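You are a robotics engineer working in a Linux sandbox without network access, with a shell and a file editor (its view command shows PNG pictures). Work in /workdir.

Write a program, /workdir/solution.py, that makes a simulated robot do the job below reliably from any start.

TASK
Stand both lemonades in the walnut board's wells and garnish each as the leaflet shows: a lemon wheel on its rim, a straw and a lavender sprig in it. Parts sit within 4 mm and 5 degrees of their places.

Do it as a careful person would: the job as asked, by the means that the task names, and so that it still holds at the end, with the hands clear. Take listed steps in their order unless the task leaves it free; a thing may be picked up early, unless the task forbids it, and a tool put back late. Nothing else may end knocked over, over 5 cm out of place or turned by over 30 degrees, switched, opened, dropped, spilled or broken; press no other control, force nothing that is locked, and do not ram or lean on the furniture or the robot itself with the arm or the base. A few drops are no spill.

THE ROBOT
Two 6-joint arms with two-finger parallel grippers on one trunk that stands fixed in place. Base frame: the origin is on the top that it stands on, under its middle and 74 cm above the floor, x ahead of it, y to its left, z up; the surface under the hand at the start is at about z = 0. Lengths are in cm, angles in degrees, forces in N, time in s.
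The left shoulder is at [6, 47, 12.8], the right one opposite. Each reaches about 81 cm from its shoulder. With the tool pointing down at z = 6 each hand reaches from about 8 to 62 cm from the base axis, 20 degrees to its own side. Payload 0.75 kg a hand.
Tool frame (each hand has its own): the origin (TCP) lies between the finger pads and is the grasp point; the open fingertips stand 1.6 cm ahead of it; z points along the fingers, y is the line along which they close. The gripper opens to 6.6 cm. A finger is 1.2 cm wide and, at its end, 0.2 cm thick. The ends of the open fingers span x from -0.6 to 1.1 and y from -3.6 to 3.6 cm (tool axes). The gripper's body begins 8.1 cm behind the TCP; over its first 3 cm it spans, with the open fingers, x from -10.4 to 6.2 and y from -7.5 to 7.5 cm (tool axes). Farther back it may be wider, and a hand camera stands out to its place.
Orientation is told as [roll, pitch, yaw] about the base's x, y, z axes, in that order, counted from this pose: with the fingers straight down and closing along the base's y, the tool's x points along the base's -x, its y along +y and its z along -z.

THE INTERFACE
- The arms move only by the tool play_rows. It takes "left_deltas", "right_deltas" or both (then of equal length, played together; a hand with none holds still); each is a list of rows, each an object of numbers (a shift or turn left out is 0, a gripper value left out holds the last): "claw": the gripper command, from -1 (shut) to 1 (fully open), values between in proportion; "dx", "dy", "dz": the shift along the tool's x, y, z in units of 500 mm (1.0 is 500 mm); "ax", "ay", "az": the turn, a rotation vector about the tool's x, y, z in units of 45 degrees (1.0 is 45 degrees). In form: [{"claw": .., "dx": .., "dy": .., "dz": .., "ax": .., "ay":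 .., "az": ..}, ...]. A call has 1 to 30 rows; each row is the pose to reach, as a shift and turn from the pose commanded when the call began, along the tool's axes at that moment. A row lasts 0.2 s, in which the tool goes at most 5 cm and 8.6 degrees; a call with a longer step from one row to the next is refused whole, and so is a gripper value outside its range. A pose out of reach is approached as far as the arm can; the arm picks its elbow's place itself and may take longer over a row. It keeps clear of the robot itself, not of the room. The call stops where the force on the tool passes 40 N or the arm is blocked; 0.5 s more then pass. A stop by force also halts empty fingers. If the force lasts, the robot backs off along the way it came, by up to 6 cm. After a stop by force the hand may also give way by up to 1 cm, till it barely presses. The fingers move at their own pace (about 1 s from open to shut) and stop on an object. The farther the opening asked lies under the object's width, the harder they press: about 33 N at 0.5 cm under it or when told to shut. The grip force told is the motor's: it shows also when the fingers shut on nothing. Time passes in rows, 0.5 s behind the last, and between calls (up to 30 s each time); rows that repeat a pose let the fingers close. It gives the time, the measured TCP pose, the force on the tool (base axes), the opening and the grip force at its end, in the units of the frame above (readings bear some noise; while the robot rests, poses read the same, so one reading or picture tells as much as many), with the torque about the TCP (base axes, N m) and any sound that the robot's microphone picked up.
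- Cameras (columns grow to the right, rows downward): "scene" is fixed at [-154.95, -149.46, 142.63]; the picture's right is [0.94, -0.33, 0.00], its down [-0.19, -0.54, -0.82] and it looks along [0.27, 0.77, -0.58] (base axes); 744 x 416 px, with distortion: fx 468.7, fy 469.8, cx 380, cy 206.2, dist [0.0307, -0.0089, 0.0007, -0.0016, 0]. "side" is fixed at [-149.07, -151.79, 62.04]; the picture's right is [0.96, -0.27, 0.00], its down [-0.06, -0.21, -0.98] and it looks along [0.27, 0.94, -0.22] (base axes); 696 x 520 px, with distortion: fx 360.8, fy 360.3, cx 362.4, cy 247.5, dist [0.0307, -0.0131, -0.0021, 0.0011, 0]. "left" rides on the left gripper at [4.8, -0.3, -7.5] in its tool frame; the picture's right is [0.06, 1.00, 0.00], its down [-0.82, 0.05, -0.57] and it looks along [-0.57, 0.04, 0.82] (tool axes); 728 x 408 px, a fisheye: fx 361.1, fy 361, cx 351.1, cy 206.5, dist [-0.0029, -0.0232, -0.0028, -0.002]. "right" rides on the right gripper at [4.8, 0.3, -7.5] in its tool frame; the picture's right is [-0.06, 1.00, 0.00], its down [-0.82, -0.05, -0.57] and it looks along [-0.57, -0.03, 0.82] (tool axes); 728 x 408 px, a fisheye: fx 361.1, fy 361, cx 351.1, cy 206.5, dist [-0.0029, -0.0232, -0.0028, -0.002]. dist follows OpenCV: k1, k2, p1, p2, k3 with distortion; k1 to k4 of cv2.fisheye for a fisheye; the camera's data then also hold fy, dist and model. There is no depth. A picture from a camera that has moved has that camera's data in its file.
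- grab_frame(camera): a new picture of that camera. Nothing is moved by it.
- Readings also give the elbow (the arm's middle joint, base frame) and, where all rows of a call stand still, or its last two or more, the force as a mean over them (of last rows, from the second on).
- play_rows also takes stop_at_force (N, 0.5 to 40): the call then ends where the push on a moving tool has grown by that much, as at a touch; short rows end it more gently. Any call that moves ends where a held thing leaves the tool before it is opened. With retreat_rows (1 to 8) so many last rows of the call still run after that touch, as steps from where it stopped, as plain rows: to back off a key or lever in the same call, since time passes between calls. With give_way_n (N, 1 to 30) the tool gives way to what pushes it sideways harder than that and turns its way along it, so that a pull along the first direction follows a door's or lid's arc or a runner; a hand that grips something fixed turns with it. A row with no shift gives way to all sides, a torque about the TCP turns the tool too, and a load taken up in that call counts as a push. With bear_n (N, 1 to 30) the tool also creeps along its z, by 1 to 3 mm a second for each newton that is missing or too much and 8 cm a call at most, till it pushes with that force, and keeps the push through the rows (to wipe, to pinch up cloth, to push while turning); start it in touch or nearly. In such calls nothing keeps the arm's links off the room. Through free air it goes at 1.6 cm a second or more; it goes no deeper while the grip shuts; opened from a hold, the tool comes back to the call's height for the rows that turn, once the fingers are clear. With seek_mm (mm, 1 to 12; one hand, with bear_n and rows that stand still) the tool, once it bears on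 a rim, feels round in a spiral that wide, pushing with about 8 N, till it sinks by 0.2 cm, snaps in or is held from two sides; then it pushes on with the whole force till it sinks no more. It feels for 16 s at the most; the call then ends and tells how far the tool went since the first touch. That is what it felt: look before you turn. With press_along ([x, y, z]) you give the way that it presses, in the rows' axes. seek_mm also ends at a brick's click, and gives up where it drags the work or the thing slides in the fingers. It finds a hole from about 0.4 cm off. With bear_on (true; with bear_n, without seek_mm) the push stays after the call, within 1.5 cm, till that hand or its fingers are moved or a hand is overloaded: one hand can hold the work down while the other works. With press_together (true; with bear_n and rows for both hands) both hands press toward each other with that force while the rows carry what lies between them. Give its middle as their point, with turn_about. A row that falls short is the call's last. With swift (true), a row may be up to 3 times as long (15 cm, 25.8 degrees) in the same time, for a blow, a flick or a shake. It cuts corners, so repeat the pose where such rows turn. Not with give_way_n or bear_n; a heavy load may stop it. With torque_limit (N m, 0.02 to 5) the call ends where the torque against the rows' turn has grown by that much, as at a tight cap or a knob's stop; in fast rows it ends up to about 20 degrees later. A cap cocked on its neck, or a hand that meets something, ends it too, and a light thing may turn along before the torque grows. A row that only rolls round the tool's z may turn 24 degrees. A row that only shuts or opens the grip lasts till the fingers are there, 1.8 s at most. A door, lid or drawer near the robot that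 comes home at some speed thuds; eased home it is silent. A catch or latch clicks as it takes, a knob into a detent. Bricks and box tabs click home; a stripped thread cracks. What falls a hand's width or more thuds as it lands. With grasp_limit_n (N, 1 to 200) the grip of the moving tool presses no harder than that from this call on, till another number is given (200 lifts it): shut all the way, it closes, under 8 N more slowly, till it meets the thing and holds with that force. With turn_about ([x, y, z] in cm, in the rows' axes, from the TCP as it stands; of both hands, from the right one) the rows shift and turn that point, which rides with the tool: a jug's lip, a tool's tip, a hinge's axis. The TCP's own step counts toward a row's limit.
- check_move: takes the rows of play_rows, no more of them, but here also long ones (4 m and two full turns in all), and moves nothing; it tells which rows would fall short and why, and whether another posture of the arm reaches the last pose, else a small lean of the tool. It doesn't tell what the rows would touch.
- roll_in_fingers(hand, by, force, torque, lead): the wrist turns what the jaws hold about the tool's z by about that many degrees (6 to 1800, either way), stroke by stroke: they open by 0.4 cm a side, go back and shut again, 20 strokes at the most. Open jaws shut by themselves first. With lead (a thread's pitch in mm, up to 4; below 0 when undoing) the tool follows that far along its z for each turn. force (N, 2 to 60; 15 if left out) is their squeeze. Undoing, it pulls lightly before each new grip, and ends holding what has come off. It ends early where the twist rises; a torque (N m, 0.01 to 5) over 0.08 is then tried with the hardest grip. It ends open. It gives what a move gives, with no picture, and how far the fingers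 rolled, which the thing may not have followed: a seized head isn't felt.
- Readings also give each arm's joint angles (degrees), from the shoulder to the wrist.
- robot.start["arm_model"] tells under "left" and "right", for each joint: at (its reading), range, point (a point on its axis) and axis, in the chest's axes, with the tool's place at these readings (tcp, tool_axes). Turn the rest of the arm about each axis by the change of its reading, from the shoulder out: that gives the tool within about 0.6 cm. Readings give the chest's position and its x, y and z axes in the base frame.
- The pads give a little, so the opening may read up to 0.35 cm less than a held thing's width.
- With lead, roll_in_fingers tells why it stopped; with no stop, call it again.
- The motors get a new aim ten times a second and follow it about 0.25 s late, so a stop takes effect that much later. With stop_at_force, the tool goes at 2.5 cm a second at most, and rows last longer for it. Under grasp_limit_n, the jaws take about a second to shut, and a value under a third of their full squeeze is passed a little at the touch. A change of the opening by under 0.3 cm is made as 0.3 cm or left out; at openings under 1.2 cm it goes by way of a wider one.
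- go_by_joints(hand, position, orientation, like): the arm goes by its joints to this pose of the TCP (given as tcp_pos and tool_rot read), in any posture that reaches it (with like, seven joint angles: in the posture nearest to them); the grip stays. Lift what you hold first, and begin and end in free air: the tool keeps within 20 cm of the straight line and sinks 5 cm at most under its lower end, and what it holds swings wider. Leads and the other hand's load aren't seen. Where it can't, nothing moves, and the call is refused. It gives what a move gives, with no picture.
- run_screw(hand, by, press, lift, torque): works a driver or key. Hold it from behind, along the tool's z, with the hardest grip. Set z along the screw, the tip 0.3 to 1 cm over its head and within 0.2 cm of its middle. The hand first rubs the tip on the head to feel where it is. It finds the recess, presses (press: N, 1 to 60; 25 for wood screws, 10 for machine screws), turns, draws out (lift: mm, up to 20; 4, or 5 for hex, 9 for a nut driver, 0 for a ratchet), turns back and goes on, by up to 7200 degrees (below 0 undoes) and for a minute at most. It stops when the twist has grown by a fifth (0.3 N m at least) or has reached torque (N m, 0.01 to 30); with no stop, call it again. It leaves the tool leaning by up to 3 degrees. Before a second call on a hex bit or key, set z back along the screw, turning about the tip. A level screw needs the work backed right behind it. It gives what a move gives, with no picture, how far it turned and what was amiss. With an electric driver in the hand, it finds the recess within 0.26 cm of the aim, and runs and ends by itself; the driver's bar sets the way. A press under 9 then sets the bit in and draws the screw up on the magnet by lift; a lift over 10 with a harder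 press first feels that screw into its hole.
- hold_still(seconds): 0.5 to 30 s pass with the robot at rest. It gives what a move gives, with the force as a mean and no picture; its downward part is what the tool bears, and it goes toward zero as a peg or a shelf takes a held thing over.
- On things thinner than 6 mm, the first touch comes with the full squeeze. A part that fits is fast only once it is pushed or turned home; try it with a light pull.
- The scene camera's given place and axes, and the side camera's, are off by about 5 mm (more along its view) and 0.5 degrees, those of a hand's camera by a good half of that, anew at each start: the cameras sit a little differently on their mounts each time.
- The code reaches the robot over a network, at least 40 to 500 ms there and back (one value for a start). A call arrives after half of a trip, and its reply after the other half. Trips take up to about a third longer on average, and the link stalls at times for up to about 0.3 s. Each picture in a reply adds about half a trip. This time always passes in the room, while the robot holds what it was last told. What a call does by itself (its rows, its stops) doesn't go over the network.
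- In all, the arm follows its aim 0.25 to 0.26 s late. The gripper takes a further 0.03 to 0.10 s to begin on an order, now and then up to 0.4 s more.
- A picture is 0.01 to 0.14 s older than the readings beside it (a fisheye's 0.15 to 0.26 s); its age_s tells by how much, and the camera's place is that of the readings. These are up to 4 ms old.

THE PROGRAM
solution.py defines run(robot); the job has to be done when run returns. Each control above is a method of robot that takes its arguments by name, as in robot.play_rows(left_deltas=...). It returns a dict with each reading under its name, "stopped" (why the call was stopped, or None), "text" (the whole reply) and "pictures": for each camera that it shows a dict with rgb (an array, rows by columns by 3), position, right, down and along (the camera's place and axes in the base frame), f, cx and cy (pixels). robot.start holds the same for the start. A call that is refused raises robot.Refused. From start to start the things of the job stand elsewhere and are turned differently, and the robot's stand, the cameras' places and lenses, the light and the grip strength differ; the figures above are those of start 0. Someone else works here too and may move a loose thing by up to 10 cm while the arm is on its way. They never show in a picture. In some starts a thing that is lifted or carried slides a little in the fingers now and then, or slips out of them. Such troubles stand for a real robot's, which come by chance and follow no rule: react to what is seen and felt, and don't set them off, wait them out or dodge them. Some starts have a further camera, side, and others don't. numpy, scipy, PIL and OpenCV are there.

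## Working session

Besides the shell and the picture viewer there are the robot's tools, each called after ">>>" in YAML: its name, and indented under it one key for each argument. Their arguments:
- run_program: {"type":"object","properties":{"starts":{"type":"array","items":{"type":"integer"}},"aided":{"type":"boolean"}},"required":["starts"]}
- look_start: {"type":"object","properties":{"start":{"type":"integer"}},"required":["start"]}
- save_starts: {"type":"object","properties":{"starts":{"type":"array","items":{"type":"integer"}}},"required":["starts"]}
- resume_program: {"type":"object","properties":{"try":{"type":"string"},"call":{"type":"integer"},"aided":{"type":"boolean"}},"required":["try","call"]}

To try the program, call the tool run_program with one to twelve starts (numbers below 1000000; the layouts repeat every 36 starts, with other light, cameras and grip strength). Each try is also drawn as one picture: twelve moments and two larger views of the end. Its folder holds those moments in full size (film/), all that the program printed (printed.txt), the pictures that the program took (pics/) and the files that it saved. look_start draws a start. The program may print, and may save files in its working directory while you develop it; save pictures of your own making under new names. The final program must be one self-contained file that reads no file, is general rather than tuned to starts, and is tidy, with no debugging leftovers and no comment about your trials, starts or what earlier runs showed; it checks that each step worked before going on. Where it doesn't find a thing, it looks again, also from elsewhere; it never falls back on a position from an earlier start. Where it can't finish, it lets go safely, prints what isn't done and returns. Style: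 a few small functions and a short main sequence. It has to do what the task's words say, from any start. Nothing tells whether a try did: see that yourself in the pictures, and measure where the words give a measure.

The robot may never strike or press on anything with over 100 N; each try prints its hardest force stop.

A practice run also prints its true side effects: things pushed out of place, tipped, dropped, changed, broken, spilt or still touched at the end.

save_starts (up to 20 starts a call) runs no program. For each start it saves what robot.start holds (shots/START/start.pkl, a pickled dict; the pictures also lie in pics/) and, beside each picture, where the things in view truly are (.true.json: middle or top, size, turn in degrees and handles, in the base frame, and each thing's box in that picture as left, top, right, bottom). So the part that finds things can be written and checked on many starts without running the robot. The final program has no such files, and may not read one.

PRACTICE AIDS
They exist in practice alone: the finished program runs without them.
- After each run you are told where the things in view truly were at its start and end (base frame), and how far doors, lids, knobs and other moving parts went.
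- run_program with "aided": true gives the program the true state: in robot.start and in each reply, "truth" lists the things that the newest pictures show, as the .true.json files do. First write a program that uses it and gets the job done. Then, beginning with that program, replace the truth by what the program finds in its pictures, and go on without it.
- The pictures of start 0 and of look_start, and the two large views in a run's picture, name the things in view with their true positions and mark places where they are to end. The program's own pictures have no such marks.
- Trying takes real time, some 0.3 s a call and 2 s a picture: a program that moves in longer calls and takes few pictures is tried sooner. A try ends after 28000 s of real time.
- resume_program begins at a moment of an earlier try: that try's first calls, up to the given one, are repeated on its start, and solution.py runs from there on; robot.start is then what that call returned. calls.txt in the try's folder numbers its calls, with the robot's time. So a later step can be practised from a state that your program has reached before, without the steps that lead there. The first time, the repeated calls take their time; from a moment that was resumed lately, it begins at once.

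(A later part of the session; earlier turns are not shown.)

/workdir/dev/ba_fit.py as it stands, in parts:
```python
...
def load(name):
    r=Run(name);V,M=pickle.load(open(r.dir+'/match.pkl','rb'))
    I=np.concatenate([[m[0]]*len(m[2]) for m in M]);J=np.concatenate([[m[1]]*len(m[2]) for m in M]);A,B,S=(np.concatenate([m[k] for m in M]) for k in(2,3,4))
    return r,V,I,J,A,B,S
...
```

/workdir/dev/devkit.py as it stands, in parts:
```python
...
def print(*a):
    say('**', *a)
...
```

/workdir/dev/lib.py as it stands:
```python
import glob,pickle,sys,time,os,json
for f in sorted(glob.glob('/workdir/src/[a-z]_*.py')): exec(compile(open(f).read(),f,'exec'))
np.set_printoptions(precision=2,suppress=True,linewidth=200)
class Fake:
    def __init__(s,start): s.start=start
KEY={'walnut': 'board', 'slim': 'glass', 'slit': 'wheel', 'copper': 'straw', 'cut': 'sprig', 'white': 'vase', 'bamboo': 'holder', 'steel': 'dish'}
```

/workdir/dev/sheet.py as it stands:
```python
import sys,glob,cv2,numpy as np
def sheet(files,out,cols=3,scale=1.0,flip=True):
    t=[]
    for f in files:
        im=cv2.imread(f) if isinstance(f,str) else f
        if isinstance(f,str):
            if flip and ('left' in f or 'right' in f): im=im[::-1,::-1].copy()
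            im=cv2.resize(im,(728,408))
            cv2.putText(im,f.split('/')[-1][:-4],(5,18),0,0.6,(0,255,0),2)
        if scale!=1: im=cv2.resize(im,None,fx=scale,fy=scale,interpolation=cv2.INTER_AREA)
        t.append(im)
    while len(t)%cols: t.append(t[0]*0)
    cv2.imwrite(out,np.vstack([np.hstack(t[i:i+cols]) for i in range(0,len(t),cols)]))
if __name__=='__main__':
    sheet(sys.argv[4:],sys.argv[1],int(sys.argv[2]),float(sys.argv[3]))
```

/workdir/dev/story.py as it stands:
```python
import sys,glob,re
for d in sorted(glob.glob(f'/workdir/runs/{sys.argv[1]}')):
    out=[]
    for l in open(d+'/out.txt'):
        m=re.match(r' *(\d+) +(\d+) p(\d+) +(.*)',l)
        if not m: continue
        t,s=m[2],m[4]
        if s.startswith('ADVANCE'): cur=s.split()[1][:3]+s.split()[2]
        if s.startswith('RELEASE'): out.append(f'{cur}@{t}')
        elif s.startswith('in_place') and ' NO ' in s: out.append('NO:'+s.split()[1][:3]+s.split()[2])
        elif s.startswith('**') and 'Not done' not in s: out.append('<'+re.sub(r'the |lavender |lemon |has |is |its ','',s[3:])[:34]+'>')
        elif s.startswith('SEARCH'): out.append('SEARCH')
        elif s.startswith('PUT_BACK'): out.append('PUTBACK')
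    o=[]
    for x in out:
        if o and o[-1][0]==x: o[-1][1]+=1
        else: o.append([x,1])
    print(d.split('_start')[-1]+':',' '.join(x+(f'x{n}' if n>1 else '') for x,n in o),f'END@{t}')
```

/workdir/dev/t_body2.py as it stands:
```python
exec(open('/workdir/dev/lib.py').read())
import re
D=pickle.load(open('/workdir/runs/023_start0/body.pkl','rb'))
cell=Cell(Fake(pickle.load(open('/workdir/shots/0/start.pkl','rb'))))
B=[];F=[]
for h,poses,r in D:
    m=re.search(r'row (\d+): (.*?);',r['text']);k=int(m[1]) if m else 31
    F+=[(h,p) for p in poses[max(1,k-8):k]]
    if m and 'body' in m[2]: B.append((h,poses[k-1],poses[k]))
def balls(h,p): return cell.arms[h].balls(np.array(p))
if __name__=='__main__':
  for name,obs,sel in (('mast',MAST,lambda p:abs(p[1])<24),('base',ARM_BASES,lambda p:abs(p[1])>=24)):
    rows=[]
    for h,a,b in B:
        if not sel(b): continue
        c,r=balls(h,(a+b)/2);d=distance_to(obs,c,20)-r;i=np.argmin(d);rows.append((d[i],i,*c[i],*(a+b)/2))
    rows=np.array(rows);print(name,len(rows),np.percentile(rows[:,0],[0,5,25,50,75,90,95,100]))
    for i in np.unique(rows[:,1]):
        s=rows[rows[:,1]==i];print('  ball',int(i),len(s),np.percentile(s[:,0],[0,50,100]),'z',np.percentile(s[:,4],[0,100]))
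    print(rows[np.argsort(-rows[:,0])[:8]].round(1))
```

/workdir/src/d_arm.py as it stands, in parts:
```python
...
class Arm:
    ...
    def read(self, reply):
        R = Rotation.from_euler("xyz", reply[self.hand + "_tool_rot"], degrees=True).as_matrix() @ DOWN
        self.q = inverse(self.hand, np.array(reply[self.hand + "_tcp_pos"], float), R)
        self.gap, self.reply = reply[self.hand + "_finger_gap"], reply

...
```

```bash
cd /workdir; python3 dev/t_lean.py '028_*' | head -70; python3 dev/story.py '028_*'; cat runs/028_start4/printed.txt | tail -30
```

```text
/028_start1 -1 1825-2658 sprig [-0.4 -0.8 13.6] t 0 yaw -139.0 straw [-0.7  0.8] 0
/028_start1 -1 2682-2730 sprig [-0.5 -0.7 12.8] t 1 yaw -140.0 straw [-0.7  0.8] 0
/028_start1 -1 2752-2995 sprig [-1.4  1.2 13.3] t 12 yaw -139.0 straw [-0.6  0.8] 0
028_start14 -1 2652-2797 sprig [ 0.1 -0.2 13.5] t 4 yaw -108.0 straw [-0.4  0.7] 0
028_start14 -1 2929-2982 sprig [-1.1  1.4 13.3] t 12 yaw -60.0 straw [-0.4  0.7] 0
028_start16 -1 1664-1845 sprig [-0.5 -0.5 13.5] t 0 yaw -147.0 straw [-0.6  0.8] 0
028_start16 -1 1857-2813 sprig [ 0.1 -0.1 13.5] t 4 yaw -147.0 straw [-0.6  0.9] 0
028_start16 -1 2840-2988 sprig [ 0.8  1.7 13. ] t 17 yaw -140.0 straw [-0.6  0.8] 0
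028_start18 -1 1289-1338 sprig [ 0.  -0.1 13.5] t 4 yaw -71.0 straw [-0.6  0.6] 0
028_start18 -1 1485-1537 sprig [ 1.4 -1.4 13.3] t 12 yaw -101.0 straw [-0.6  0.6] 0
028_start21 -1 1297-2561 sprig [-0.7 -0.6 13.5] t 1 yaw -84.0 straw [-0.6  0.5] 0
028_start21 -1 2581-2613 sprig [-1.4  1.4 13.2] t 13 yaw -82.0 straw [-0.6  0.5] 0
/028_start4 -1 1737-1791 sprig [-0.6 -0.8 13.5] t 0 yaw -135.0 straw [-0.6  0.7] 0
/028_start4 -1 1940-1940 sprig [-0.5 -0.9 13.6] t 0 yaw -147.0 straw [-0.6  0.7] 0
/028_start4 -1 2157-2209 sprig [-0.4 -0.5 13.5] t 2 yaw -158.0 straw [-0.6  0.7] 0
/028_start4 -1 2773-2992 sprig [-0.5 -0.6 13.5] t 1 yaw 164.0 straw [-0.7  0.6] 0
/028_start5 -1 1859-1921 sprig [ 0.2  0.1 13.5] t 4 yaw 161.0 straw [-0.5  0.7] 0
/028_start5 -1 2051-2051 sprig [-0.4 -0.7 13.6] t 1 yaw 158.0 straw [-0.5  0.7] 0
/028_start5 -1 2421-2476 sprig [-0.3 -0.6 13.5] t 2 yaw 141.0 straw [-0.5  0.7] 0
/028_start5 -1 2632-2686 sprig [-1.4  1.3 13.3] t 11 yaw 149.0 straw [-0.5  0.7] 0
1: Gla1@350 Gla0@501 Whe0@655 <right arm no clear way to where it>x3 <right arm falls short of aim>x2 <right arm no clear way to where it> <right arm falls short of aim>x2 <right arm no clear way to where it> Str0@1102 Str1@1271 Spr1@1438 NO:Spr1 Spr1@1813 Spr0@1992 NO:Spr0 Spr0@2244 NO:Spr0 Spr0@2460 NO:Spr0 NO:Str0 Str0@2761 NO:Whe0 NO:Str0 <wheel not where it was> SEARCH NO:Whe0 NO:Str0 END@3002
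13: Gla1@380 Gla0@554 Whe0@731 Whe1@898 Str0@1108 NO:Str0 Str0@1332 Str1@1542 NO:Str1 Str1@1796 Spr1@2000 NO:Str1 NO:Spr1 NO:Str1 <sprig slipped out of fingers> SEARCH Str1@2378 <sprig not where it was> SEARCH Spr1@2648 NO:Whe1 NO:Spr1 Whe1@2834 NO:Spr1 END@3004
14: Gla1@302 Gla0@429 Whe0@583 Whe1@718 Str0@897 NO:Str0 NO:Whe0 PUTBACK Whe0@1007 NO:Whe0 NO:Str0 <fingers have missed wheel> SEARCH NO:Whe0 NO:Str0 <fingers have missed wheel> SEARCH NO:Whe0 NO:Str0 <fingers have missed wheel> SEARCH NO:Whe0 NO:Str0 <fingers have missed wheel> SEARCH NO:Whe0 NO:Str0 <fingers have missed wheel> SEARCH NO:Whe0 NO:Str0 Str0@1663 NO:Whe0 NO:Str0 Str0@1826 NO:Whe0 NO:Str0 Str0@1972 NO:Whe0 NO:Str0 Str0@2127 NO:Whe0 Str1@2277 Spr1@2443 NO:Spr1 Spr1@2640 NO:Whe1 NO:Spr1 <fingers have missed wheel> SEARCH NO:Spr1 Spr1@2919 NO:Spr1 END@3001
16: Gla1@379 Gla0@548 Whe0@719 Whe1@888 Str0@1094 Str1@1277 Spr1@1451 NO:Spr1 Spr1@1652 Spr0@1845 NO:Whe0 NO:Spr0 Whe0@2001 NO:Spr0 Spr0@2226 NO:Spr0 Spr0@2436 NO:Spr0 NO:Whe0 Whe0@2684 NO:Str0 Str0@2911 NO:Whe0 NO:Str0 END@3002
17: Gla1@345 Gla0@499 Whe0@645 Whe1@796 Str0@976 Str1@1155 Spr1@1330 NO:Spr1 Spr1@1564 NO:Spr1 Spr1@1801 NO:Spr1 Spr1@2068 NO:Spr1 <sprig not where it was> SEARCH NO:Spr1 NO:Whe1 NO:Str1 <fingers have missed wheel> SEARCH NO:Whe1 NO:Str1 <fingers have missed wheel> SEARCH NO:Whe1 NO:Str1 <fingers have missed wheel> SEARCH NO:Whe1 NO:Str1 <fingers have missed wheel> SEARCH NO:Whe1 NO:Str1 <fingers have missed wheel> SEARCH NO:Whe1 NO:Str1 Str1@2895 NO:Whe1 END@3001
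18: Gla1@337 Gla0@487 Whe0@632 Whe1@768 Str0@934 Str1@1103 Spr1@1279 NO:Spr1 Spr1@1474 NO:Spr1 Spr1@1710 NO:Spr1 Spr1@1926 NO:Spr1 NO:Whe1 Whe1@2149 NO:Str1 Str1@2370 Spr1@2518 NO:Spr1 Spr1@2718 NO:Spr1 Spr1@2922 NO:Spr1 END@3001
20: NO:Gla1 <glass did not go into place> Gla1@402 Gla0@542 Whe0@686 Whe1@843 Str0@1008 Str1@1175 Spr1@1326 NO:Spr1 Spr1@1605 NO:Spr1 Spr1@1804 NO:Spr1 NO:Whe1 <wheel not where it was> SEARCH NO:Whe1 <wheel not where it was> SEARCH NO:Whe1 <wheel not where it was> SEARCH Spr1@2206 NO:Whe1 NO:Spr1 Whe1@2340 NO:Spr1 Spr1@2536 NO:Spr1 Spr1@2730 NO:Spr1 Spr1@2939 NO:Spr1 END@3001
21: Gla1@354 Gla0@492 Whe0@633 Whe1@776 Str0@936 Str1@1102 Spr1@1286 Spr0@1453 NO:Spr0 Spr0@1657 NO:Spr0 Spr0@1876 NO:Spr0 Spr0@2081 NO:Spr0 NO:Whe0 <wheel not where it was> SEARCH NO:Whe0 <wheel not where it was> SEARCH <wheel not clearly seen at place>x3 NO:Whe0 <wheel not where it was> SEARCH <wheel not clearly seen at place> NO:Whe0 Spr0@2683 <wheel not clearly seen at place> NO:Whe0 NO:Spr0 NO:Whe0 Spr0@2908 NO:Whe0 NO:Spr0 END@3001
4: Gla1@342 Gla0@477 Whe0@623 Whe1@780 Str0@949 Str1@1121 Spr1@1286 NO:Spr1 Spr1@1516 NO:Spr1 Spr1@1726 NO:Spr1 Spr1@1940 NO:Spr1 Spr1@2146 NO:Spr1 NO:Str1 Str1@2434 Spr1@2552 NO:Spr1 Spr1@2760 Spr0@2927 NO:Spr0 END@3005
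5: NO:Gla1 <glass did not go into place> Gla1@464 Gla0@596 Whe0@747 Whe1@898 <straw not where it was> SEARCH Str0@1103 Str1@1277 NO:Str1 Str1@1481 Spr1@1636 NO:Spr1 Spr1@1848 NO:Spr1 Spr1@2051 NO:Whe1 NO:Spr1 Whe1@2186 NO:Spr1 Spr1@2410 NO:Spr1 Spr1@2620 NO:Spr1 Spr1@2843 NO:Spr1 END@3004
CRASH ", **self.rows(aims)))
              ~~~~~~~~~^^^^^^^^^^^^^^^^^^^^^^^^^^^^^^^^
  File "solution.py", line 695, in call
    return getattr(self.robot, control)(**arguments)
           ~~~~~~~~~~~~~~~~~~~~~~~~~~~~^^^^^^^^^^^^^
  File "solution.py", line 1582, in call
    if CTX['t'] > LIMIT: raise RuntimeError('time cap')
                         ^^^^^^^^^^^^^^^^^^^^^^^^^^^^^^
RuntimeError: time cap
```

View /workdir/start0/pics/000_scene.png

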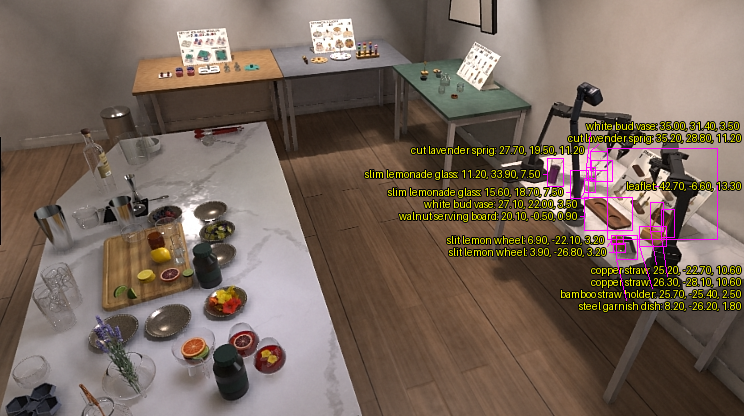

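```bash
cd /workdir; ls start0/pics runs/028_start4 | head -40; ls shots | head -50; python3 - <<'E'
import json,glob
f=sorted(glob.glob('shots/0/pics/*true.json')+glob.glob('shots/0/*true.json'))
print(f)
print(open(f[0]).read()[:2500])
E
```

```text
runs/028_start4:
calls.txt
film
film.png
out.txt
pics
printed.txt
rec.pkl
snaps.txt
solution.py

start0/pics:
000_left.json
000_left.png
000_right.json
000_right.png
000_scene.json
000_scene.png
000_side.json
000_side.png
0
1
10
11
12
13
14
15
16
17
18
19
2
20
21
22
23
24
25
26
27
28
29
3
30
31
32
33
34
35
4
5
6
7
8
9
['shots/0/pics/000_left.true.json', 'shots/0/pics/000_right.true.json', 'shots/0/pics/000_scene.true.json', 'shots/0/pics/000_side.true.json']
{"time_s": 0.0, "things": [{"name": "walnut serving board", "centre": [20.1, -0.5, 0.9], "size": [25.0, 12.0, 1.7], "yaw": -94.0, "tilt": 0, "foot_top_z": [0.0, 1.7], "box": [-14, -163, 294, 76]}, {"name": "slim lemonade glass", "centre": [15.6, 18.7, 7.5], "size": [5.8, 5.8, 15.0], "yaw": -124.0, "tilt": 0, "foot_top_z": [0.0, 15.0], "box": [303, -180, 462, -99]}, {"name": "slit lemon wheel", "centre": [6.9, -22.1, 3.2], "size": [5.0, 0.7, 4.9], "yaw": -32.0, "tilt": 0, "foot_top_z": [0.8, 5.7]}, {"name": "copper straw", "centre": [25.2, -22.7, 10.6], "size": [0.8, 0.8, 20.0], "yaw": -79.0, "tilt": 0, "foot_top_z": [0.6, 20.6]}, {"name": "cut lavender sprig", "centre": [27.7, 19.5, 11.2], "size": [1.2, 1.2, 23.0], "yaw": -91.0, "tilt": 23, "foot_top_z": [0.3, 22.0], "box": [264, -27, 422, 75]}, {"name": "slim lemonade glass", "centre": [11.2, 33.9, 7.5], "size": [5.8, 5.8, 15.0], "yaw": -74.0, "tilt": 0, "foot_top_z": [0.0, 15.0], "box": [477, -165, 629, -67]}, {"name": "slit lemon wheel", "centre": [3.9, -26.8, 3.2], "size": [5.0, 0.7, 4.9], "yaw": -32.0, "tilt": 0,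 "foot_top_z": [0.8, 5.7]}, {"name": "copper straw", "centre": [26.3, -28.1, 10.6], "size": [0.8, 0.8, 20.0], "yaw": -79.0, "tilt": 0, "foot_top_z": [0.6, 20.6]}, {"name": "cut lavender sprig", "centre": [35.2, 28.8, 11.2], "size": [1.2, 1.2, 23.0], "yaw": -111.0, "tilt": 23, "foot_top_z": [0.3, 22.1], "box": [485, 82, 534, 166]}, {"name": "leaflet", "centre": [42.7, -6.6, 13.3], "size": [42.0, 19.3, 26.5], "yaw": -89.0, "tilt": 0, "foot_top_z": [0.0, 26.5], "box": [-30, 50, 318, 474]}, {"name": "white bud vase", "centre": [27.1, 22.0, 3.5], "size": [5.0, 5.0, 7.0], "yaw": -90.0, "tilt": 0, "foot_top_z": [0.0, 7.0], "box": [360, -43, 433, 21]}, {"name": "bamboo straw holder", "centre": [25.7, -25.4, 2.5], "size": [11.0, 5.5, 5.0], "yaw": -79.0, "tilt": 0, "foot_top_z": [0.0, 5.0], "box": [-25, 0, 34, 98]}, {"name": "white bud vase", "centre": [35.0, 31.4, 3.5], "size": [5.0, 5.0, 7.0], "yaw": -109.0, "tilt": 0, "foot_top_z": [0.0, 7.0], "box": [456, 52, 530, 120]}, {"name": "steel garnish dish", "centre": [8.2, -26.2, 1.8], "size": [12.0, 7.0, 3.6], "yaw": -122.0, "tilt": 0, "foot_top_z": [0.0, 3.6]}]}
```

View /workdir/start0/pics/000_right.png

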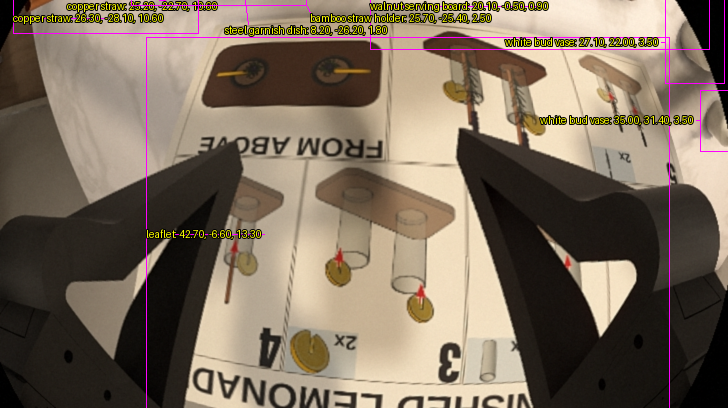

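```bash
cd /workdir; cat dev/rec.py; awk '$2>=780 && $2<=1130' runs/028_start14/out.txt | cut -c1-215
```

```text
exec(open('/workdir/dev/lib.py').read())
exec(open('/workdir/dev/sheet.py').read().split("if __name__")[0])
import re
KEY={k:v.capitalize() if v in('board','glass','wheel','straw','sprig') else v for k,v in KEY.items()}
MID=dict(Board=.85,Glass=7.5,Wheel=0,Straw=10,Sprig=11.5)
def thing(d): return globals()[d[0]](d[1],d[2])
class Run:
    def __init__(s,name):
        s.dir=glob.glob(f'/workdir/runs/{name}')[0];d=pickle.load(open(s.dir+'/rec.pkl','rb'));s.rec,s.pics,s.ready,s.d=d['rec'],d['pics'],d['ready'],d
        s.files=sorted((f for f in glob.glob(s.dir+'/pics/*.png') if not f.split('/')[-1].startswith('000_')),key=lambda f:int(f.split('/')[-1].split('_')[0]))[-len(s.pics):]
    def picture(s,k): return dict(s.pics[k],rgb=cv2.imread(s.files[k])[...,::-1].copy())
    def view(s,d):
        p,R=d['tool'];v=View(s.picture(d['k']),d['tool'],(R.T@(d['p']-p),R.T@d['R']),d['gap']);v.k=d['k'];return v
    def case(s,i):
        r=s.rec[i];return [s.view(d) for d in r['views']],[thing(t) for t in r['things']],r['spreads']
    def truth(s,i,name,near):
        r=s.rec[i];g=r['gauge'];T=[t for d in sorted(r['views'],key=lambda d:-d['k'])[:3] for t in s.pics[d['k']]['truth'] or [] if KEY.get(t['name'].split()[0])==name]
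        if not T: return None
        t=min(T,key=lambda t:np.linalg.norm(g[1]@t['centre']+g[2]-near).round(0));return np.r_[g[1]@t['centre']+g[2],t['yaw']+g[0],t['tilt']]
def draw(view,curves,zoom=3,box=None,size=None,flip=True,gain=1.0,text=''):
    """curves: list of (points, colour)"""
    px=[view.pixels(np.asarray(c[0]).reshape(-1,3)) for c in curves]
    if box is None:
        allp=np.vstack(px); c=(allp.min(0)+allp.max(0))/2
        if size is None: size=(200,140)
        box=(c-np.array(size)/2).round().astype(int).tolist()+list(size)
    x,y,w,h=box
    M=np.array([[zoom,0,-x*zoom],[0,zoom,-y*zoom]],float)
    im=cv2.warpAffine(np.clip(view.picture['rgb'][...,::-1]*gain,0,255).astype(np.uint8),M,(int(w*zoom),int(h*zoom)),flags=cv2.INTER_CUBIC)
    for p,c in zip(px,curves):
        for u in (p-[x,y])*zoom:
            if np.all(np.abs(u)<1e4): cv2.circle(im,tuple((u*16).astype(int).tolist()),16,c[1],-1,cv2.LINE_AA,4)
    if flip: im=im[::-1,::-1].copy()
    if text: cv2.putText(im,text,(4,16),0,0.5,(0,255,0),1,cv2.LINE_AA)
    return im
def overlay(view,things,zoom=3,size=(200,200),reach=.1,text='',gain=1.2,box=None):
    cur=[]
    for t in things:
        pts,sl,g,c=find_edges(view,t,reach);ok=np.abs(g)<1.2
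        cur+=[(pts[ok],(0,255,0)),(pts[~ok],(0,0,255))]
    if not sum(len(c[0]) for c in cur): cur=[(things[0].p[None],(255,0,0))]
    return draw(view,cur,zoom,size=size,text=text,gain=gain,box=box)
def strip(view,t,lo=-1,hi=24,half=1.6,res=36,gain=1.3):
    """The picture rectified onto the plane through a stick's axis."""
    side=unit(np.cross(t.R[:,2],view.p-t.p));z=np.arange(hi,lo,-1/res);u=np.arange(-half,half,1/res)
    P=t.place(np.outer(z,Z))[:,None]+u[:,None]*side;px=view.pixels(P).astype(np.float32)
    im=cv2.remap(np.clip(view.picture['rgb'][...,::-1]*gain,0,255).astype(np.uint8),px[...,0],px[...,1],cv2.INTER_CUBIC)
    im[::12,len(u)//2]=(0,0,255);return im
 505   782 p113   grip 0 right [ 24.67 -20.24  19.98  54.53  40.25   0.7 ] F [0.6, 1.0, -0.1] gap 0.67
 506   786 p113 ADVANCE Straw 0 {}
 506   786 p113  PLACE
 511   795 p113    settle 3 ok [ 0.15  0.05 -0.04] [ 0.11  0.02 -0.16] F [0.5, 1.8, 0.2]
 548   840 p125   compare #40 Straw at [17.28  3.68 12.64] tilt 0.61 | err [-0.07 -0.15  0.14] true tilt 0 | q 38:96/49:96/61:90/59:85/61:82/66:96/38:39 120:175/94:175/79:140/33:107/68:133/42:121/2:7 82:124/50:124/4
 548   840 p125   plumb #41 Straw at [17.23  3.8  12.56] tilt 0.73 | err [-0.11 -0.03  0.06] true tilt 0 coarse [-0.6  -0.09] fine [-0.72  0.14] sd [0.05 0.12 0.13] q 52:96/67:96/56:84/51:87/65:86/68:96
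 554   856 p125    settle 3 NO [ 0.04  0.19 -0.6 ] [-0.35  0.06  0.13] F [0.6, 3.1, -0.2]
 555   861 p125    settle 1 ok [-0.    0.03 -0.06] [-0.25 -0.12  0.27] F [0.1, -0.7, -1.6]
 568   894 p126    settle 11 ok [-0.    0.01  0.06] [ 0.07  0.21 -0.18] F [0.4, 2.0, 2.8]
 570   895 p127   slide -0.15 pics 124 126
 571   896 p127    settle 1 ok [-0.03 -0.06 -0.07] [-0.2   0.04  0.21] F [0.1, 3.0, 3.6]
 573   897 p128   RELEASE Straw right lean [0.04 0.2 ] believed-true [0.17 0.51 0.11] true z 12.0 tilt 4
 574   900 p128   grip 6.6 right [18.3   9.28 21.42 73.22 39.77  0.89] F [-0.4, -1.4, -1.4] gap 6.61
 575   903 p128 ADVANCE Wheel 0 {}
 575   903 p128  INSPECT
 589   921 p132   compare #43 Wheel at [17.73 12.96 15.43] tilt 0.74 yaw 80.4 | err [-0.01  0.04  0.03] true tilt 2 yawerr 2.4 | q 57:79/58:63/17:65/43:65 80:118/85:134/74:159/0:0 50:119/68:124/50:124/35:44 sd 0.04 
 589   921 p132   in_place Wheel 0 YES [-0.06  0.1   0.03]
 589   921 p132   compare #44 Straw at [17.95 11.28 11.72] tilt 15.70 | err [-0.1   0.25  0.02] true tilt 16 | q 44:96/25:96/65:96/57:82 82:119/85:134/87:159/0:0 51:119/63:124/48:124/37:44 53:79/63:68/18:65/45:65 sd
 589   921 p132   in_place Straw 0 NO [ 2.73  0.22 -0.43]
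 589   921 p132 ADVANCE Straw 0 {'Str0': 0}
 589   921 p132  PICK
 594   931 p132   grip 6.6 left [ 19.01  38.08  32.81 -49.89  10.17   0.03] F [0.7, 0.0, -1.1] gap 6.58
 603   946 p134   sight #45 Straw at [18.18 11.39 11.72] tilt 15.81 | err [0.13 0.36 0.02] true tilt 16 | q 39:96/70:94 sd 0.10 0.80
 607   951 p135   sight #46 Straw at [18.12 11.33 11.74] tilt 15.71 | err [0.08 0.31 0.04] true tilt 16 | q 27:65/39:96/70:94 sd 0.09 0.79
 608   953 p135    settle 1 ok [-0.02 -0.06 -0.2 ] [ 0.34 -0.08 -0.12] F [-0.4, -0.6, 0.7]
 610   954 p136   sight #47 Straw at [18.13 11.25 11.74] tilt 15.91 | err [0.08 0.22 0.04] true tilt 16 | q 36:70/29:64/37:96/70:95 sd 0.09 0.81
 611   956 p136    settle 1 ok [-0.04 -0.03  0.12] [-0.13 -0.35 -0.02] F [0.7, -0.9, 0.1]
 613   957 p137   sight #48 Straw at [18.2  11.22 11.75] tilt 16.03 | err [0.15 0.19 0.05] true tilt 16 | q 37:69/37:71/29:64/41:96/71:96 sd 0.10 0.80
 614   959 p137    settle 1 ok [-0.05  0.01  0.06] [-0.23  0.36  0.05] F [-0.1, -0.4, 0.1]
 615   963 p137   grip 0 left [ 18.11  13.98  20.78 -11.89  43.86 -21.22] F [0.2, 0.4, 0.3] gap 0.67
 616   969 p137 ADVANCE Wheel 0 {}
 616   969 p137  INSPECT
 636   994 p144   compare #49 Wheel at [17.14 13.08 15.45] tilt 0.55 yaw 78.9 | err [-0.3   0.15  0.05] true tilt 5 yawerr 0.9 | q 15:65/31:79/22:65/0:0 23:72/61:131/32:70/0:0 81:121/59:124/73:124/0:0 sd 0.05 0.79
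 636   994 p144   in_place Wheel 0 NO [-0.04  0.63  0.05]
 636   994 p144 ADVANCE Wheel 0 {'Whe0': 0}
 636   994 p144  PUT_BACK
 639   997 p144    settle 1 ok [0.   0.06 0.05] [-0.13 -0.09  0.01] F [0.2, -1.9, 1.9]
 641  1007 p144   RELEASE Straw left lean [ 1.55 15.96] believed-true [ -0.35  -4.1  -14.75] true z 26.6 tilt 16
 642  1009 p144   grip 6.6 left [ 18.21  13.99  20.81 -11.8   43.95 -21.4 ] F [-0.2, 0.5, 0.5] gap 6.55
 643  1012 p144 ADVANCE Wheel 0 {}
 643  1012 p144  INSPECT
 659  1041 p148   compare #51 Wheel at [17.23 12.93 15.55] tilt 0.95 yaw 79.4 | err [-0.21  0.    0.15] true tilt 2 yawerr 1.4 | q 54:79/36:79/54:79/15:65 76:130/67:158/51:101/34:76 58:124/52:124/50:120/79:122 sd 0.
 659  1041 p148   in_place Wheel 0 NO [-0.18  0.46  0.15]
 659  1041 p148   compare #52 Straw at [17.99 11.21 11.85] tilt 15.38 | err [-0.15  0.09  0.15] true tilt 16 | q 45:96/64:96/40:95/63:96 76:130/67:158/52:102/34:76 58:124/55:124/52:121/79:122 sd 0.04 0.76
 659  1041 p148   in_place Straw 0 NO [ 2.67  0.2  -0.29]
 659  1041 p148 ADVANCE Wheel 0 {'Whe0': 0, 'Str0': 0}
 659  1041 p148  PICK
 664  1052 p148   grip 6.6 right [ 19.07 -37.99  33.2   50.24  10.2   -0.36] F [-0.2, -1.4, -0.1] gap 6.61
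 672  1063 p150   sight #53 Wheel at [17.46 12.92 15.37] tilt 1.11 yaw 79.6 | err [ 0.02 -0.01 -0.03] true tilt 2 yawerr 1.6 | q 24:61/30:65 sd 0.08 0.78
 676  1067 p151   sight #54 Wheel at [17.56 12.96 15.35] tilt 1.11 yaw 79.0 | err [ 0.11  0.03 -0.05] true tilt 2 yawerr 1.0 | q 29:65/26:61/30:65 sd 0.09 0.78
 678  1070 p151    settle 2 ok [0.01 0.03 0.22] [ 0.14 -0.15  0.19] F [-1.9, -1.4, -1.4]
 680  1071 p152   sight #55 Wheel at [17.56 13.   15.22] tilt 1.29 yaw 78.2 | err [ 0.11  0.08 -0.18] true tilt 2 yawerr 0.2 | q 26:47/20:66/28:63/31:65 sd 0.11 0.78
 681  1073 p152    settle 1 ok [ 0.   -0.02  0.07] [ 0.09 -0.05  0.04] F [0.7, -2.6, -0.4]
 683  1074 p153   sight #56 Wheel at [17.41 13.2  15.16] tilt 1.38 yaw 77.9 | err [-0.03  0.28 -0.24] true tilt 2 yawerr -0.1 | q 33:61/25:48/20:66/29:63/32:65 sd 0.07 0.78
 684  1076 p153    settle 1 ok [ 0.03 -0.01 -0.03] [-0.04 -0.01 -0.1 ] F [0.2, 0.0, 0.6]
 685  1082 p153   grip 0 right [17.64 12.87 17.89 78.79 34.82 -1.98] F [1.4, 0.8, 1.1] gap 1.29
 686  1084 p153   grip 6.6 right [17.46 12.93 17.91 78.68 34.8  -1.58] F [-0.3, -0.6, 0.0] gap 6.55
 687  1087 p153 ** the fingers have missed the lemon wheel
 687  1087 p153  RECOVER
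 687  1087 p153  SEARCH
 689  1089 p153  FIND_BOARD
 693  1093 p154  SURVEY
 705  1111 p157 ADVANCE Wheel 0 {}
 705  1111 p157  INSPECT
```

```bash
cd /workdir; awk '$2>=655 && $2<=960' runs/028_start1/out.txt | cut -c1-170 | awk '{k=$4 $5; if(k==last){n++} else {if(n)print "   (+" n ")"; n=0; print}; last=k}' | head -60; python3 - <<'E'
import json,glob
for s in range(36):
    T={}
    for f in glob.glob(f'/workdir/shots/{s}/pics/*true.json'):
        for t in json.load(open(f))['things']: T[t['name'],tuple(t['centre'])]=t
    W=[t for t in T.values() if 'wheel' in t['name']];D=[t for t in T.values() if 'dish' in t['name']]
    print(s,[(t['centre'][:2],t['yaw']) for t in W],end=' | ' if s%2==0 else '\n')
E
```

```text
 396   655 p83    compare #24 Wheel at [15.01  1.44 15.57] tilt 0.72 yaw 90.5 | err [ 0.   -0.16  0.07] true tilt 1 yawerr -1.9 | q 47:79/28:64/23:38 96:166/55:134/0:0 45
 396   655 p83    in_place Wheel 0 YES [-0.12  0.14  0.17]
 396   655 p83    RELEASE Wheel right lean [ 0.51 -0.51] believed-true [ 0.   -0.16  0.07] true z 15.5 tilt 1
 397   658 p83    grip 6.6 right [15.12  1.38 18.29 91.44 34.97  1.43] F [-0.3, 0.6, 0.6] gap 6.6
 398   661 p83  ADVANCE Wheel 0 {}
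 398   661 p83   INSPECT
 412   682 p87    compare #26 Wheel at [14.86  1.54 15.46] tilt 0.47 yaw 91.5 | err [-0.15 -0.06  0.06] true tilt 2 yawerr -1.0 | q 35:77/31:65/60:79/18:50 51:106/97:171/
 412   682 p87    in_place Wheel 0 YES [-0.14  0.01  0.06]
 412   682 p87  ADVANCE Wheel 1 {}
 412   682 p87   PICK
 416   692 p87    grip 6.6 right [15.48 -3.13 24.69 91.56 35.15  1.56] F [0.9, 1.0, 1.3] gap 6.6
 425   709 p89    sight #27 Wheel at [  6.72 -32.04   3.28] tilt 0.54 yaw 174.7 | err [-0.06 -0.07  0.08] true tilt 0 yawerr -1.8 | q 43:65/53:78 sd 0.09 0.47
 426   709 p89  !! check_move
   (+15)
 441   709 p89  ** the right arm has no clear way to where it is needed
 441   709 p89   RECOVER
 441   709 p89  ADVANCE Wheel 1 {}
 441   709 p89   PICK
 442   719 p89    grip 6.6 right [  0.41 -30.36   9.42 -29.14  42.17  -4.92] F [0.9, -0.3, -1.0] gap 6.6
 450   728 p91    sight #28 Wheel at [  6.72 -32.     3.26] tilt 0.73 yaw 175.1 | err [-0.06 -0.04  0.06] true tilt 0 yawerr -1.4 | q 50:73/36:65 sd 0.09 0.48
 451   728 p91  !! check_move
   (+15)
 466   728 p91  ** the right arm has no clear way to where it is needed
 466   728 p91   RECOVER
 466   728 p91  ADVANCE Wheel 1 {}
 466   728 p91   PICK
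 467   738 p91    grip 6.6 right [ 11.2  -27.47   9.85 -59.54  13.24  -9.52] F [0.6, 0.3, 0.6] gap 6.6
 475   750 p93    sight #29 Wheel at [  6.71 -31.88   3.29] tilt 0.82 yaw 178.3 | err [-0.07  0.09  0.09] true tilt 0 yawerr 1.9 | q 36:65/44:79 sd 0.11 0.48
 476   750 p93  !! check_move
   (+19)
 495   750 p93  ** the right arm has no clear way to where it is needed
 495   750 p93   RECOVER
 495   750 p93  ADVANCE Wheel 1 {}
 495   750 p93   PICK
 496   762 p93    grip 6.6 right [ -1.43 -29.95   7.9   66.9   26.   -32.23] F [-0.1, 0.6, -0.2] gap 6.6
 505   778 p95    sight #30 Wheel at [  6.6  -31.91   3.32] tilt 0.72 yaw 177.7 | err [-0.18  0.05  0.12] true tilt 0 yawerr 1.3 | q 56:79/36:65 sd 0.09 0.48
 510   791 p96    sight #31 Wheel at [  6.7  -31.97   3.38] tilt 0.64 yaw 177.0 | err [-0.08 -0.    0.18] true tilt 0 yawerr 0.5 | q 39:56/57:79/34:65 sd 0.10 0.49
 511   794 p96  !! play_rows ["row 5 (row 5: the arm would meet the robot's body; short by 0.8 cm and 0.0 degrees)"]
 512   795 p96    grip 6.6 right [  3.27 -31.81  10.28  -2.1   34.81  -1.08] F [-0.5, -0.5, 1.1] gap 6.6
 513   797 p96  ** the right arm falls short of its aim
 513   797 p96   RECOVER
 513   797 p96  ADVANCE Wheel 1 {}
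 513   797 p96   PICK
 514   799 p96    grip 6.6 right [  1.09 -31.45  13.6   -2.15  34.56  -0.67] F [-0.7, 0.5, -0.3] gap 6.6
 523   818 p98    sight #32 Wheel at [  6.66 -32.     3.34] tilt 0.53 yaw 1.2 | err [-0.12 -0.04  0.14] true tilt 0 yawerr 4.7 | q 36:59/30:65 sd 0.10 0.48
 528   831 p99    sight #33 Wheel at [  6.67 -31.88   3.4 ] tilt 0.47 yaw 178.7 | err [-0.11  0.09  0.2 ] true tilt 0 yawerr 2.2 | q 31:53/37:59/25:65 sd 0.12 0.48
 529   833 p99  !! play_rows ["row 4 (row 4: the arm would meet the robot's body; short by 0.5 cm and 0.0 degrees)"]
 530   835 p99    grip 6.6 right [  2.3  -31.95  10.38  -0.1   42.13  -0.7 ] F [-1.9, -1.0, 1.0] gap 6.6
 531   837 p99  ** the right arm falls short of its aim
 531   837 p99   RECOVER
 531   837 p99  ADVANCE Wheel 1 {}
 531   837 p99   PICK
 532   838 p99    grip 6.6 right [  0.01 -31.99  12.74   1.46  41.32  -0.81] F [1.2, 0.3, -0.7] gap 6.6
 537   843 p100 !! check_move
   (+3)
 544   851 p101   sight #34 Wheel at [  6.74 -31.86   3.31] tilt 0.90 yaw 178.9 | err [-0.04  0.11  0.11] true tilt 0 yawerr 2.4 | q 27:65/46:79 sd 0.12 0.48
 545   851 p101 !! check_move
   (+16)
 561   851 p101 ** the right arm has no clear way to where it is needed
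 561   851 p101  RECOVER
0 [([6.9, -22.1], -32.0), ([3.9, -26.8], -32.0)] | 1 [([7.3, -26.2], -4.0), ([6.9, -31.8], -4.0)]
2 [([1.1, -21.5], -11.0), ([0.0, -27.0], -11.0)] | 3 [([20.1, -21.1], 9.0), ([21.0, -26.6], 9.0)]
4 [([10.4, -20.9], 3.0), ([10.7, -26.5], 3.0)] | 5 [([5.9, -21.8], 5.0), ([6.3, -27.4], 5.0)]
6 [([12.5, -24.4], -8.0), ([11.7, -30.0], -8.0)] | 7 [([14.5, -26.0], 17.0), ([16.2, -31.3], 17.0)]
8 [([9.9, -24.8], -30.0), ([7.1, -29.6], -30.0)] | 9 [([5.9, -23.3], -22.0), ([3.8, -28.5], -22.0)]
10 [([0.7, -22.4], 24.0), ([2.9, -27.6], 24.0)] | 11 [([0.8, -17.5], 22.0), ([2.9, -22.7], 22.0)]
12 [([10.0, -20.3], 12.0), ([11.2, -25.8], 12.0)] | 13 [([7.5, -14.1], -24.0), ([5.3, -19.2], -24.0)]
14 [([9.5, -24.5], -14.0), ([8.1, -29.9], -14.0)] | 15 [([-0.7, -28.0], 30.0), ([2.1, -32.8], 30.0)]
16 [([5.1, -23.0], -20.0), ([3.1, -28.2], -20.0)] | 17 [([8.5, -17.3], -18.0), ([6.8, -22.6], -18.0)]
18 [([12.3, -21.9], -18.0), ([10.5, -27.2], -18.0)] | 19 [([9.9, -22.2], 3.0), ([10.1, -27.8], 3.0)]
20 [([-0.1, -23.3], -5.0), ([-0.6, -28.9], -5.0)] | 21 [([8.0, -19.1], 3.0), ([8.3, -24.7], 3.0)]
22 [([6.4, -20.8], -15.0), ([5.0, -26.3], -15.0)] | 23 [([1.3, -21.0], 3.0), ([1.6, -26.6], 3.0)]
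24 [([13.9, -24.9], -31.0), ([11.0, -29.7], -31.0)] | 25 [([3.0, -20.6], -19.0), ([1.2, -25.9], -19.0)]
26 [([6.8, -23.1], 12.0), ([8.0, -28.6], 12.0)] | 27 [([9.3, -22.7], -29.0), ([6.6, -27.6], -29.0)]
28 [([13.0, -20.7], 4.0), ([13.4, -26.3], 4.0)] | 29 [([4.8, -17.2], 9.0), ([5.7, -22.7], 9.0)]
30 [([1.9, -21.8], 7.0), ([2.5, -27.4], 7.0)] | 31 [([1.4, -25.6], 12.0), ([2.5, -31.1], 12.0)]
32 [([4.1, -23.8], 27.0), ([6.7, -28.8], 27.0)] | 33 [([10.8, -16.2], -38.0)]
34 [([3.9, -24.2], 23.0), ([6.1, -29.3], 23.0)] | 35 [([16.1, -24.6], -27.0), ([13.6, -29.6], -27.0)]
```

```bash
cd /workdir; cat dev/ex_body.py | head -40; head -30 dev/t_body5.py; ls runs/*/*body* runs/*/*.pkl 2>/dev/null | grep -v rec.pkl; cat dev/lab3.py | head -30; cut -c1-8 runs/028_start1/snaps.txt | head -12 | tr '\n' ' '
```

```text
import pickle, time
def run(robot):
    cell = Cell(robot); rng = np.random.default_rng(int(robot.start['left_tcp_pos'][0] * 1000)); data = []
    for arm in cell.arms.values():
        back = 6 * unit((shoulder(arm.hand) - arm.pose[:3])[:2]); arm.move(np.r_[arm.pose[:2] + back, 30.5, arm.pose[3:]]); cell.park(arm)
    for arm in cell.arms.values():
        s = SIDE[arm.hand]
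        for base in ([19, 38, 33, -50, 10, 0], [18, 12, 34, -70, 10, 0], [14, 12, 35, -10, 25, -30], [14, 14, 35, -130, 20, 30], [4, 22, 34, -90, 10, 0]):
            try: travel(arm, [np.array(base, float) * [1, s, 1, s, 1, s]], cell.obstacles(arm) + [UNSURVEYED])
            except Trouble: continue
            n = 30000
            P = np.c_[rng.uniform([-15, -20, 3], [30, 50, 45], (n, 3)) * [1, s, 1], rng.uniform([-175, -35, -60], [175, 65, 60], (n, 3)) + [-65 * s, 0, 0]]
            P = P[joint_room(arm, P) > 2]
            c = clearance(arm, P, [MAST, ARM_BASES, TABLE]); P = np.vstack([P[(c[:, 0] < 1) & (c[:, 1] > 3.9) & (c[:, 2] > 0)][:100], P[(c[:, 1] < 2) & (c[:, 0] > 3.9) & (c[:, 2] > 0)][:100]])
            P = [p for p in P[rng.permutation(len(P))] if joint_room(arm, np.linspace(arm.pose, p, 30)).min() > 1][:60]
            for goal in P:
                poses = np.linspace(arm.pose, goal, 31); A = axes_of(poses)
                rows = np.c_[(poses[1:, :3] - poses[0, :3]) @ A[0] / 50, turned_by(A[0].T @ A[1:]) / 45]
                try: r = robot.check_move(**{arm.hand + '_deltas': [dict(zip(("dx", "dy", "dz", "ax", "ay", "az"), row)) for row in rows.tolist()]})
                except robot.Refused as e: r = {'text': 'REFUSED ' + str(e)}
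                data.append((arm.hand, poses, {k: v for k, v in r.items() if k != 'pictures'}))
        cell.park(arm)
    pickle.dump(data, open('body.pkl', 'wb')); print(len(data))
exec(open('/workdir/dev/t_body2.py').read().split("if __name__")[0])
M=[(h,(a+b)/2) for h,a,b in B if abs(b[1])>=24];C=np.array([balls(h,p)[0]*[1,SIDE[h],1] for h,p in M])[:,:27];r=balls(*M[0])[1][:27]
q1=np.array([cell.arms[h].joints(p)[0] for h,p in M]);q2=np.array([cell.arms[h].joints(p)[1] for h,p in M])
def cyl(P,x):
    s=np.hypot(P[...,0]-x[0],P[...,1]-x[1])-x[2];o=P[...,2]-x[3];return np.hypot(np.maximum(s,0),np.maximum(o,0))+np.minimum(np.maximum(s,o),0)
def f(x): return (cyl(C,x)-r).min(1)
x=least_squares(f,[6,47,6,16],loss='soft_l1').x;print(x,np.percentile(f(x),[0,5,25,50,75,95,100]))
# capsule along the upper arm + cylinder
el=np.array([forward('left',cell.arms[h].joints(p))[2] for h,p in M]);sh=shoulder('left')
def g(x):
    u=unit(el-sh)[:,None];t=np.clip(dot(C-sh,u),0,30);return np.minimum((np.linalg.norm(C-sh-t[...,None]*u,axis=-1)-x[4]-r).min(1),(cyl(C,x)-r).min(1))
x=least_squares(g,[6,47,6,14,4],loss='soft_l1').x;print(x,np.percentile(g(x),[0,5,25,50,75,95,100]))
# sphere-swept segment across the shoulder
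def k(x):
    L=np.einsum('nij,nbi->nbj',about(Z,-q1),C-sh);d=np.abs(L-[x[0],0,x[1]])-x[2:5];return np.minimum(((np.linalg.norm(np.maximum(d,0),axis=-1)+np.minimum(d.max(-1),0))-r).min(1),(cyl(C,[6,47,x[5],x[6]])-r).min(1))
x=least_squares(k,[0,0,4,5,4,6,8],loss='soft_l1').x;print(x,np.percentile(k(x),[0,5,25,50,75,95,100]))
a=cell.arms['right'];p=np.array([3,-33,10.5,-10,34,2.]);c,rr=a.balls(p);d=distance_to(ARM_BASES,c)-rr;print(d.argmin(),d.min(),c[d.argmin()])
for R_,top in ((8,18),(9,18),(10,18),(11,18),(9,19),(10,19)): print(R_,top,np.percentile(f([6,47,R_,top]),[50,90,95,99,100]))
L=np.einsum('nij,nbi->nbj',about(Z,-q1),C-sh);i=(cyl(C,[6,47,9,18])-r).argmin(1);P=L[np.arange(len(L)),i]+[0,0,12.8];s=r[i]<.8
print(np.c_[P[s],q2[s]][np.argsort(P[s][:,2])].round(0)[::3].tolist())
runs/004_start0/fits.pkl
runs/004_start0/log.pkl
runs/005_start12/fits.pkl
runs/005_start12/log.pkl
runs/005_start19/fits.pkl
runs/005_start19/log.pkl
runs/005_start2/fits.pkl
runs/005_start2/log.pkl
runs/005_start24/fits.pkl
runs/005_start24/log.pkl
runs/005_start28/fits.pkl
runs/005_start28/log.pkl
runs/005_start6/fits.pkl
runs/005_start6/log.pkl
runs/007_start15/pics.pkl
runs/015_start0/free.pkl
runs/015_start0/lens.pkl
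runs/015_start0/match.pkl
runs/015_start0/up.pkl
runs/017_start0/log.pkl
runs/017_start12/log.pkl
runs/017_start3/log.pkl
runs/017_start6/log.pkl
runs/018_start0/log.pkl
runs/019_start0/log.pkl
runs/019_start3/log.pkl
runs/020_start0/log.pkl
runs/020_start3/log.pkl
runs/022_start0/body.pkl
runs/022_start0/body.pkl
runs/022_start2/body.pkl
runs/022_start2/body.pkl
runs/023_start0/body.pkl
runs/023_start0/body.pkl


# lab: what breaks a sprig, and how it creeps in the fingers
EXP = {(31.11, 16.66, 24.41): ('press', 3, 0.15), (31.82, 15.2, 24.38): ('press', 3, 0.7), (31.25, 16.46, 24.4): ('carry', 3, 0), (32.22, 14.37, 24.35): ('carry', 6, 0), (33.29, 11.62, 24.28): ('carry', 10, 0), (33.34, 11.42, 24.34): ('carry', 16, 0), (31.6, 15.7, 24.35): ('tip', 3, 0), (31.22, 16.54, 29.6): ('regrip', 3, 0)}
def slides(held, a, b, hs=(21.8, 18.2)):
    out = []
    for height in hs:
        cells = grid((-0.9, -1.0), (0.9, 1.0), 0.005); P = []
        points = held.place(height * Z) + cells[..., :1] * Y + cells[..., 1:] * held.R[:, 2]
        for v in (a, b):
            P.append(v.at('yellow', v.pixels(v.tool[0] + points @ v.tool[1].T)).astype(np.float32))
        m = cv2.matchTemplate(P[1], P[0][80:-80, 80:-80], cv2.TM_CCOEFF_NORMED)
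        out.append((np.array(np.unravel_index(np.argmax(m), m.shape)) - 80) / 20)
    return np.array(out).ravel()
def work(cell):
    arm = cell.arms['left']; key = np.array(arm.reply['left_tcp_pos'])
    what, force, step = EXP[min(EXP, key=lambda k: np.abs(key - k).max())]; say('EXP', what, force, step)
    get_ready(cell); Sprig.FORCE = force
    cell.placed[Glass, 0] = Glass(cell.board.p + 12.3 * Z, np.eye(3)); seat = cell.seat(Sprig, 0); cell.placed.clear(); cell.seat = lambda k, w: seat
    if what == 'tip':
        Sprig.GRIP += 1.15; Sprig.GAPS = (.2, 1.4)
        for t in cell.stock:
            if type(t) is Sprig: t.p = t.p + 1.15 * t.R[:, 2]
    if what == 'regrip':
        grip = arm.grip
        def again(gap, f=None):
            for _ in range(25 * (gap == 0)): grip(0, f); grip(arm.gap + .9)
            grip(gap, f)
        arm.grip = again
    pick(cell, Sprig, 0)
(117, {' (140, {' (200, {' (214, {' (238, {' (301, {' (315, {' (341, {' (398, {' (412, {' (441, {' (466, {' 
```

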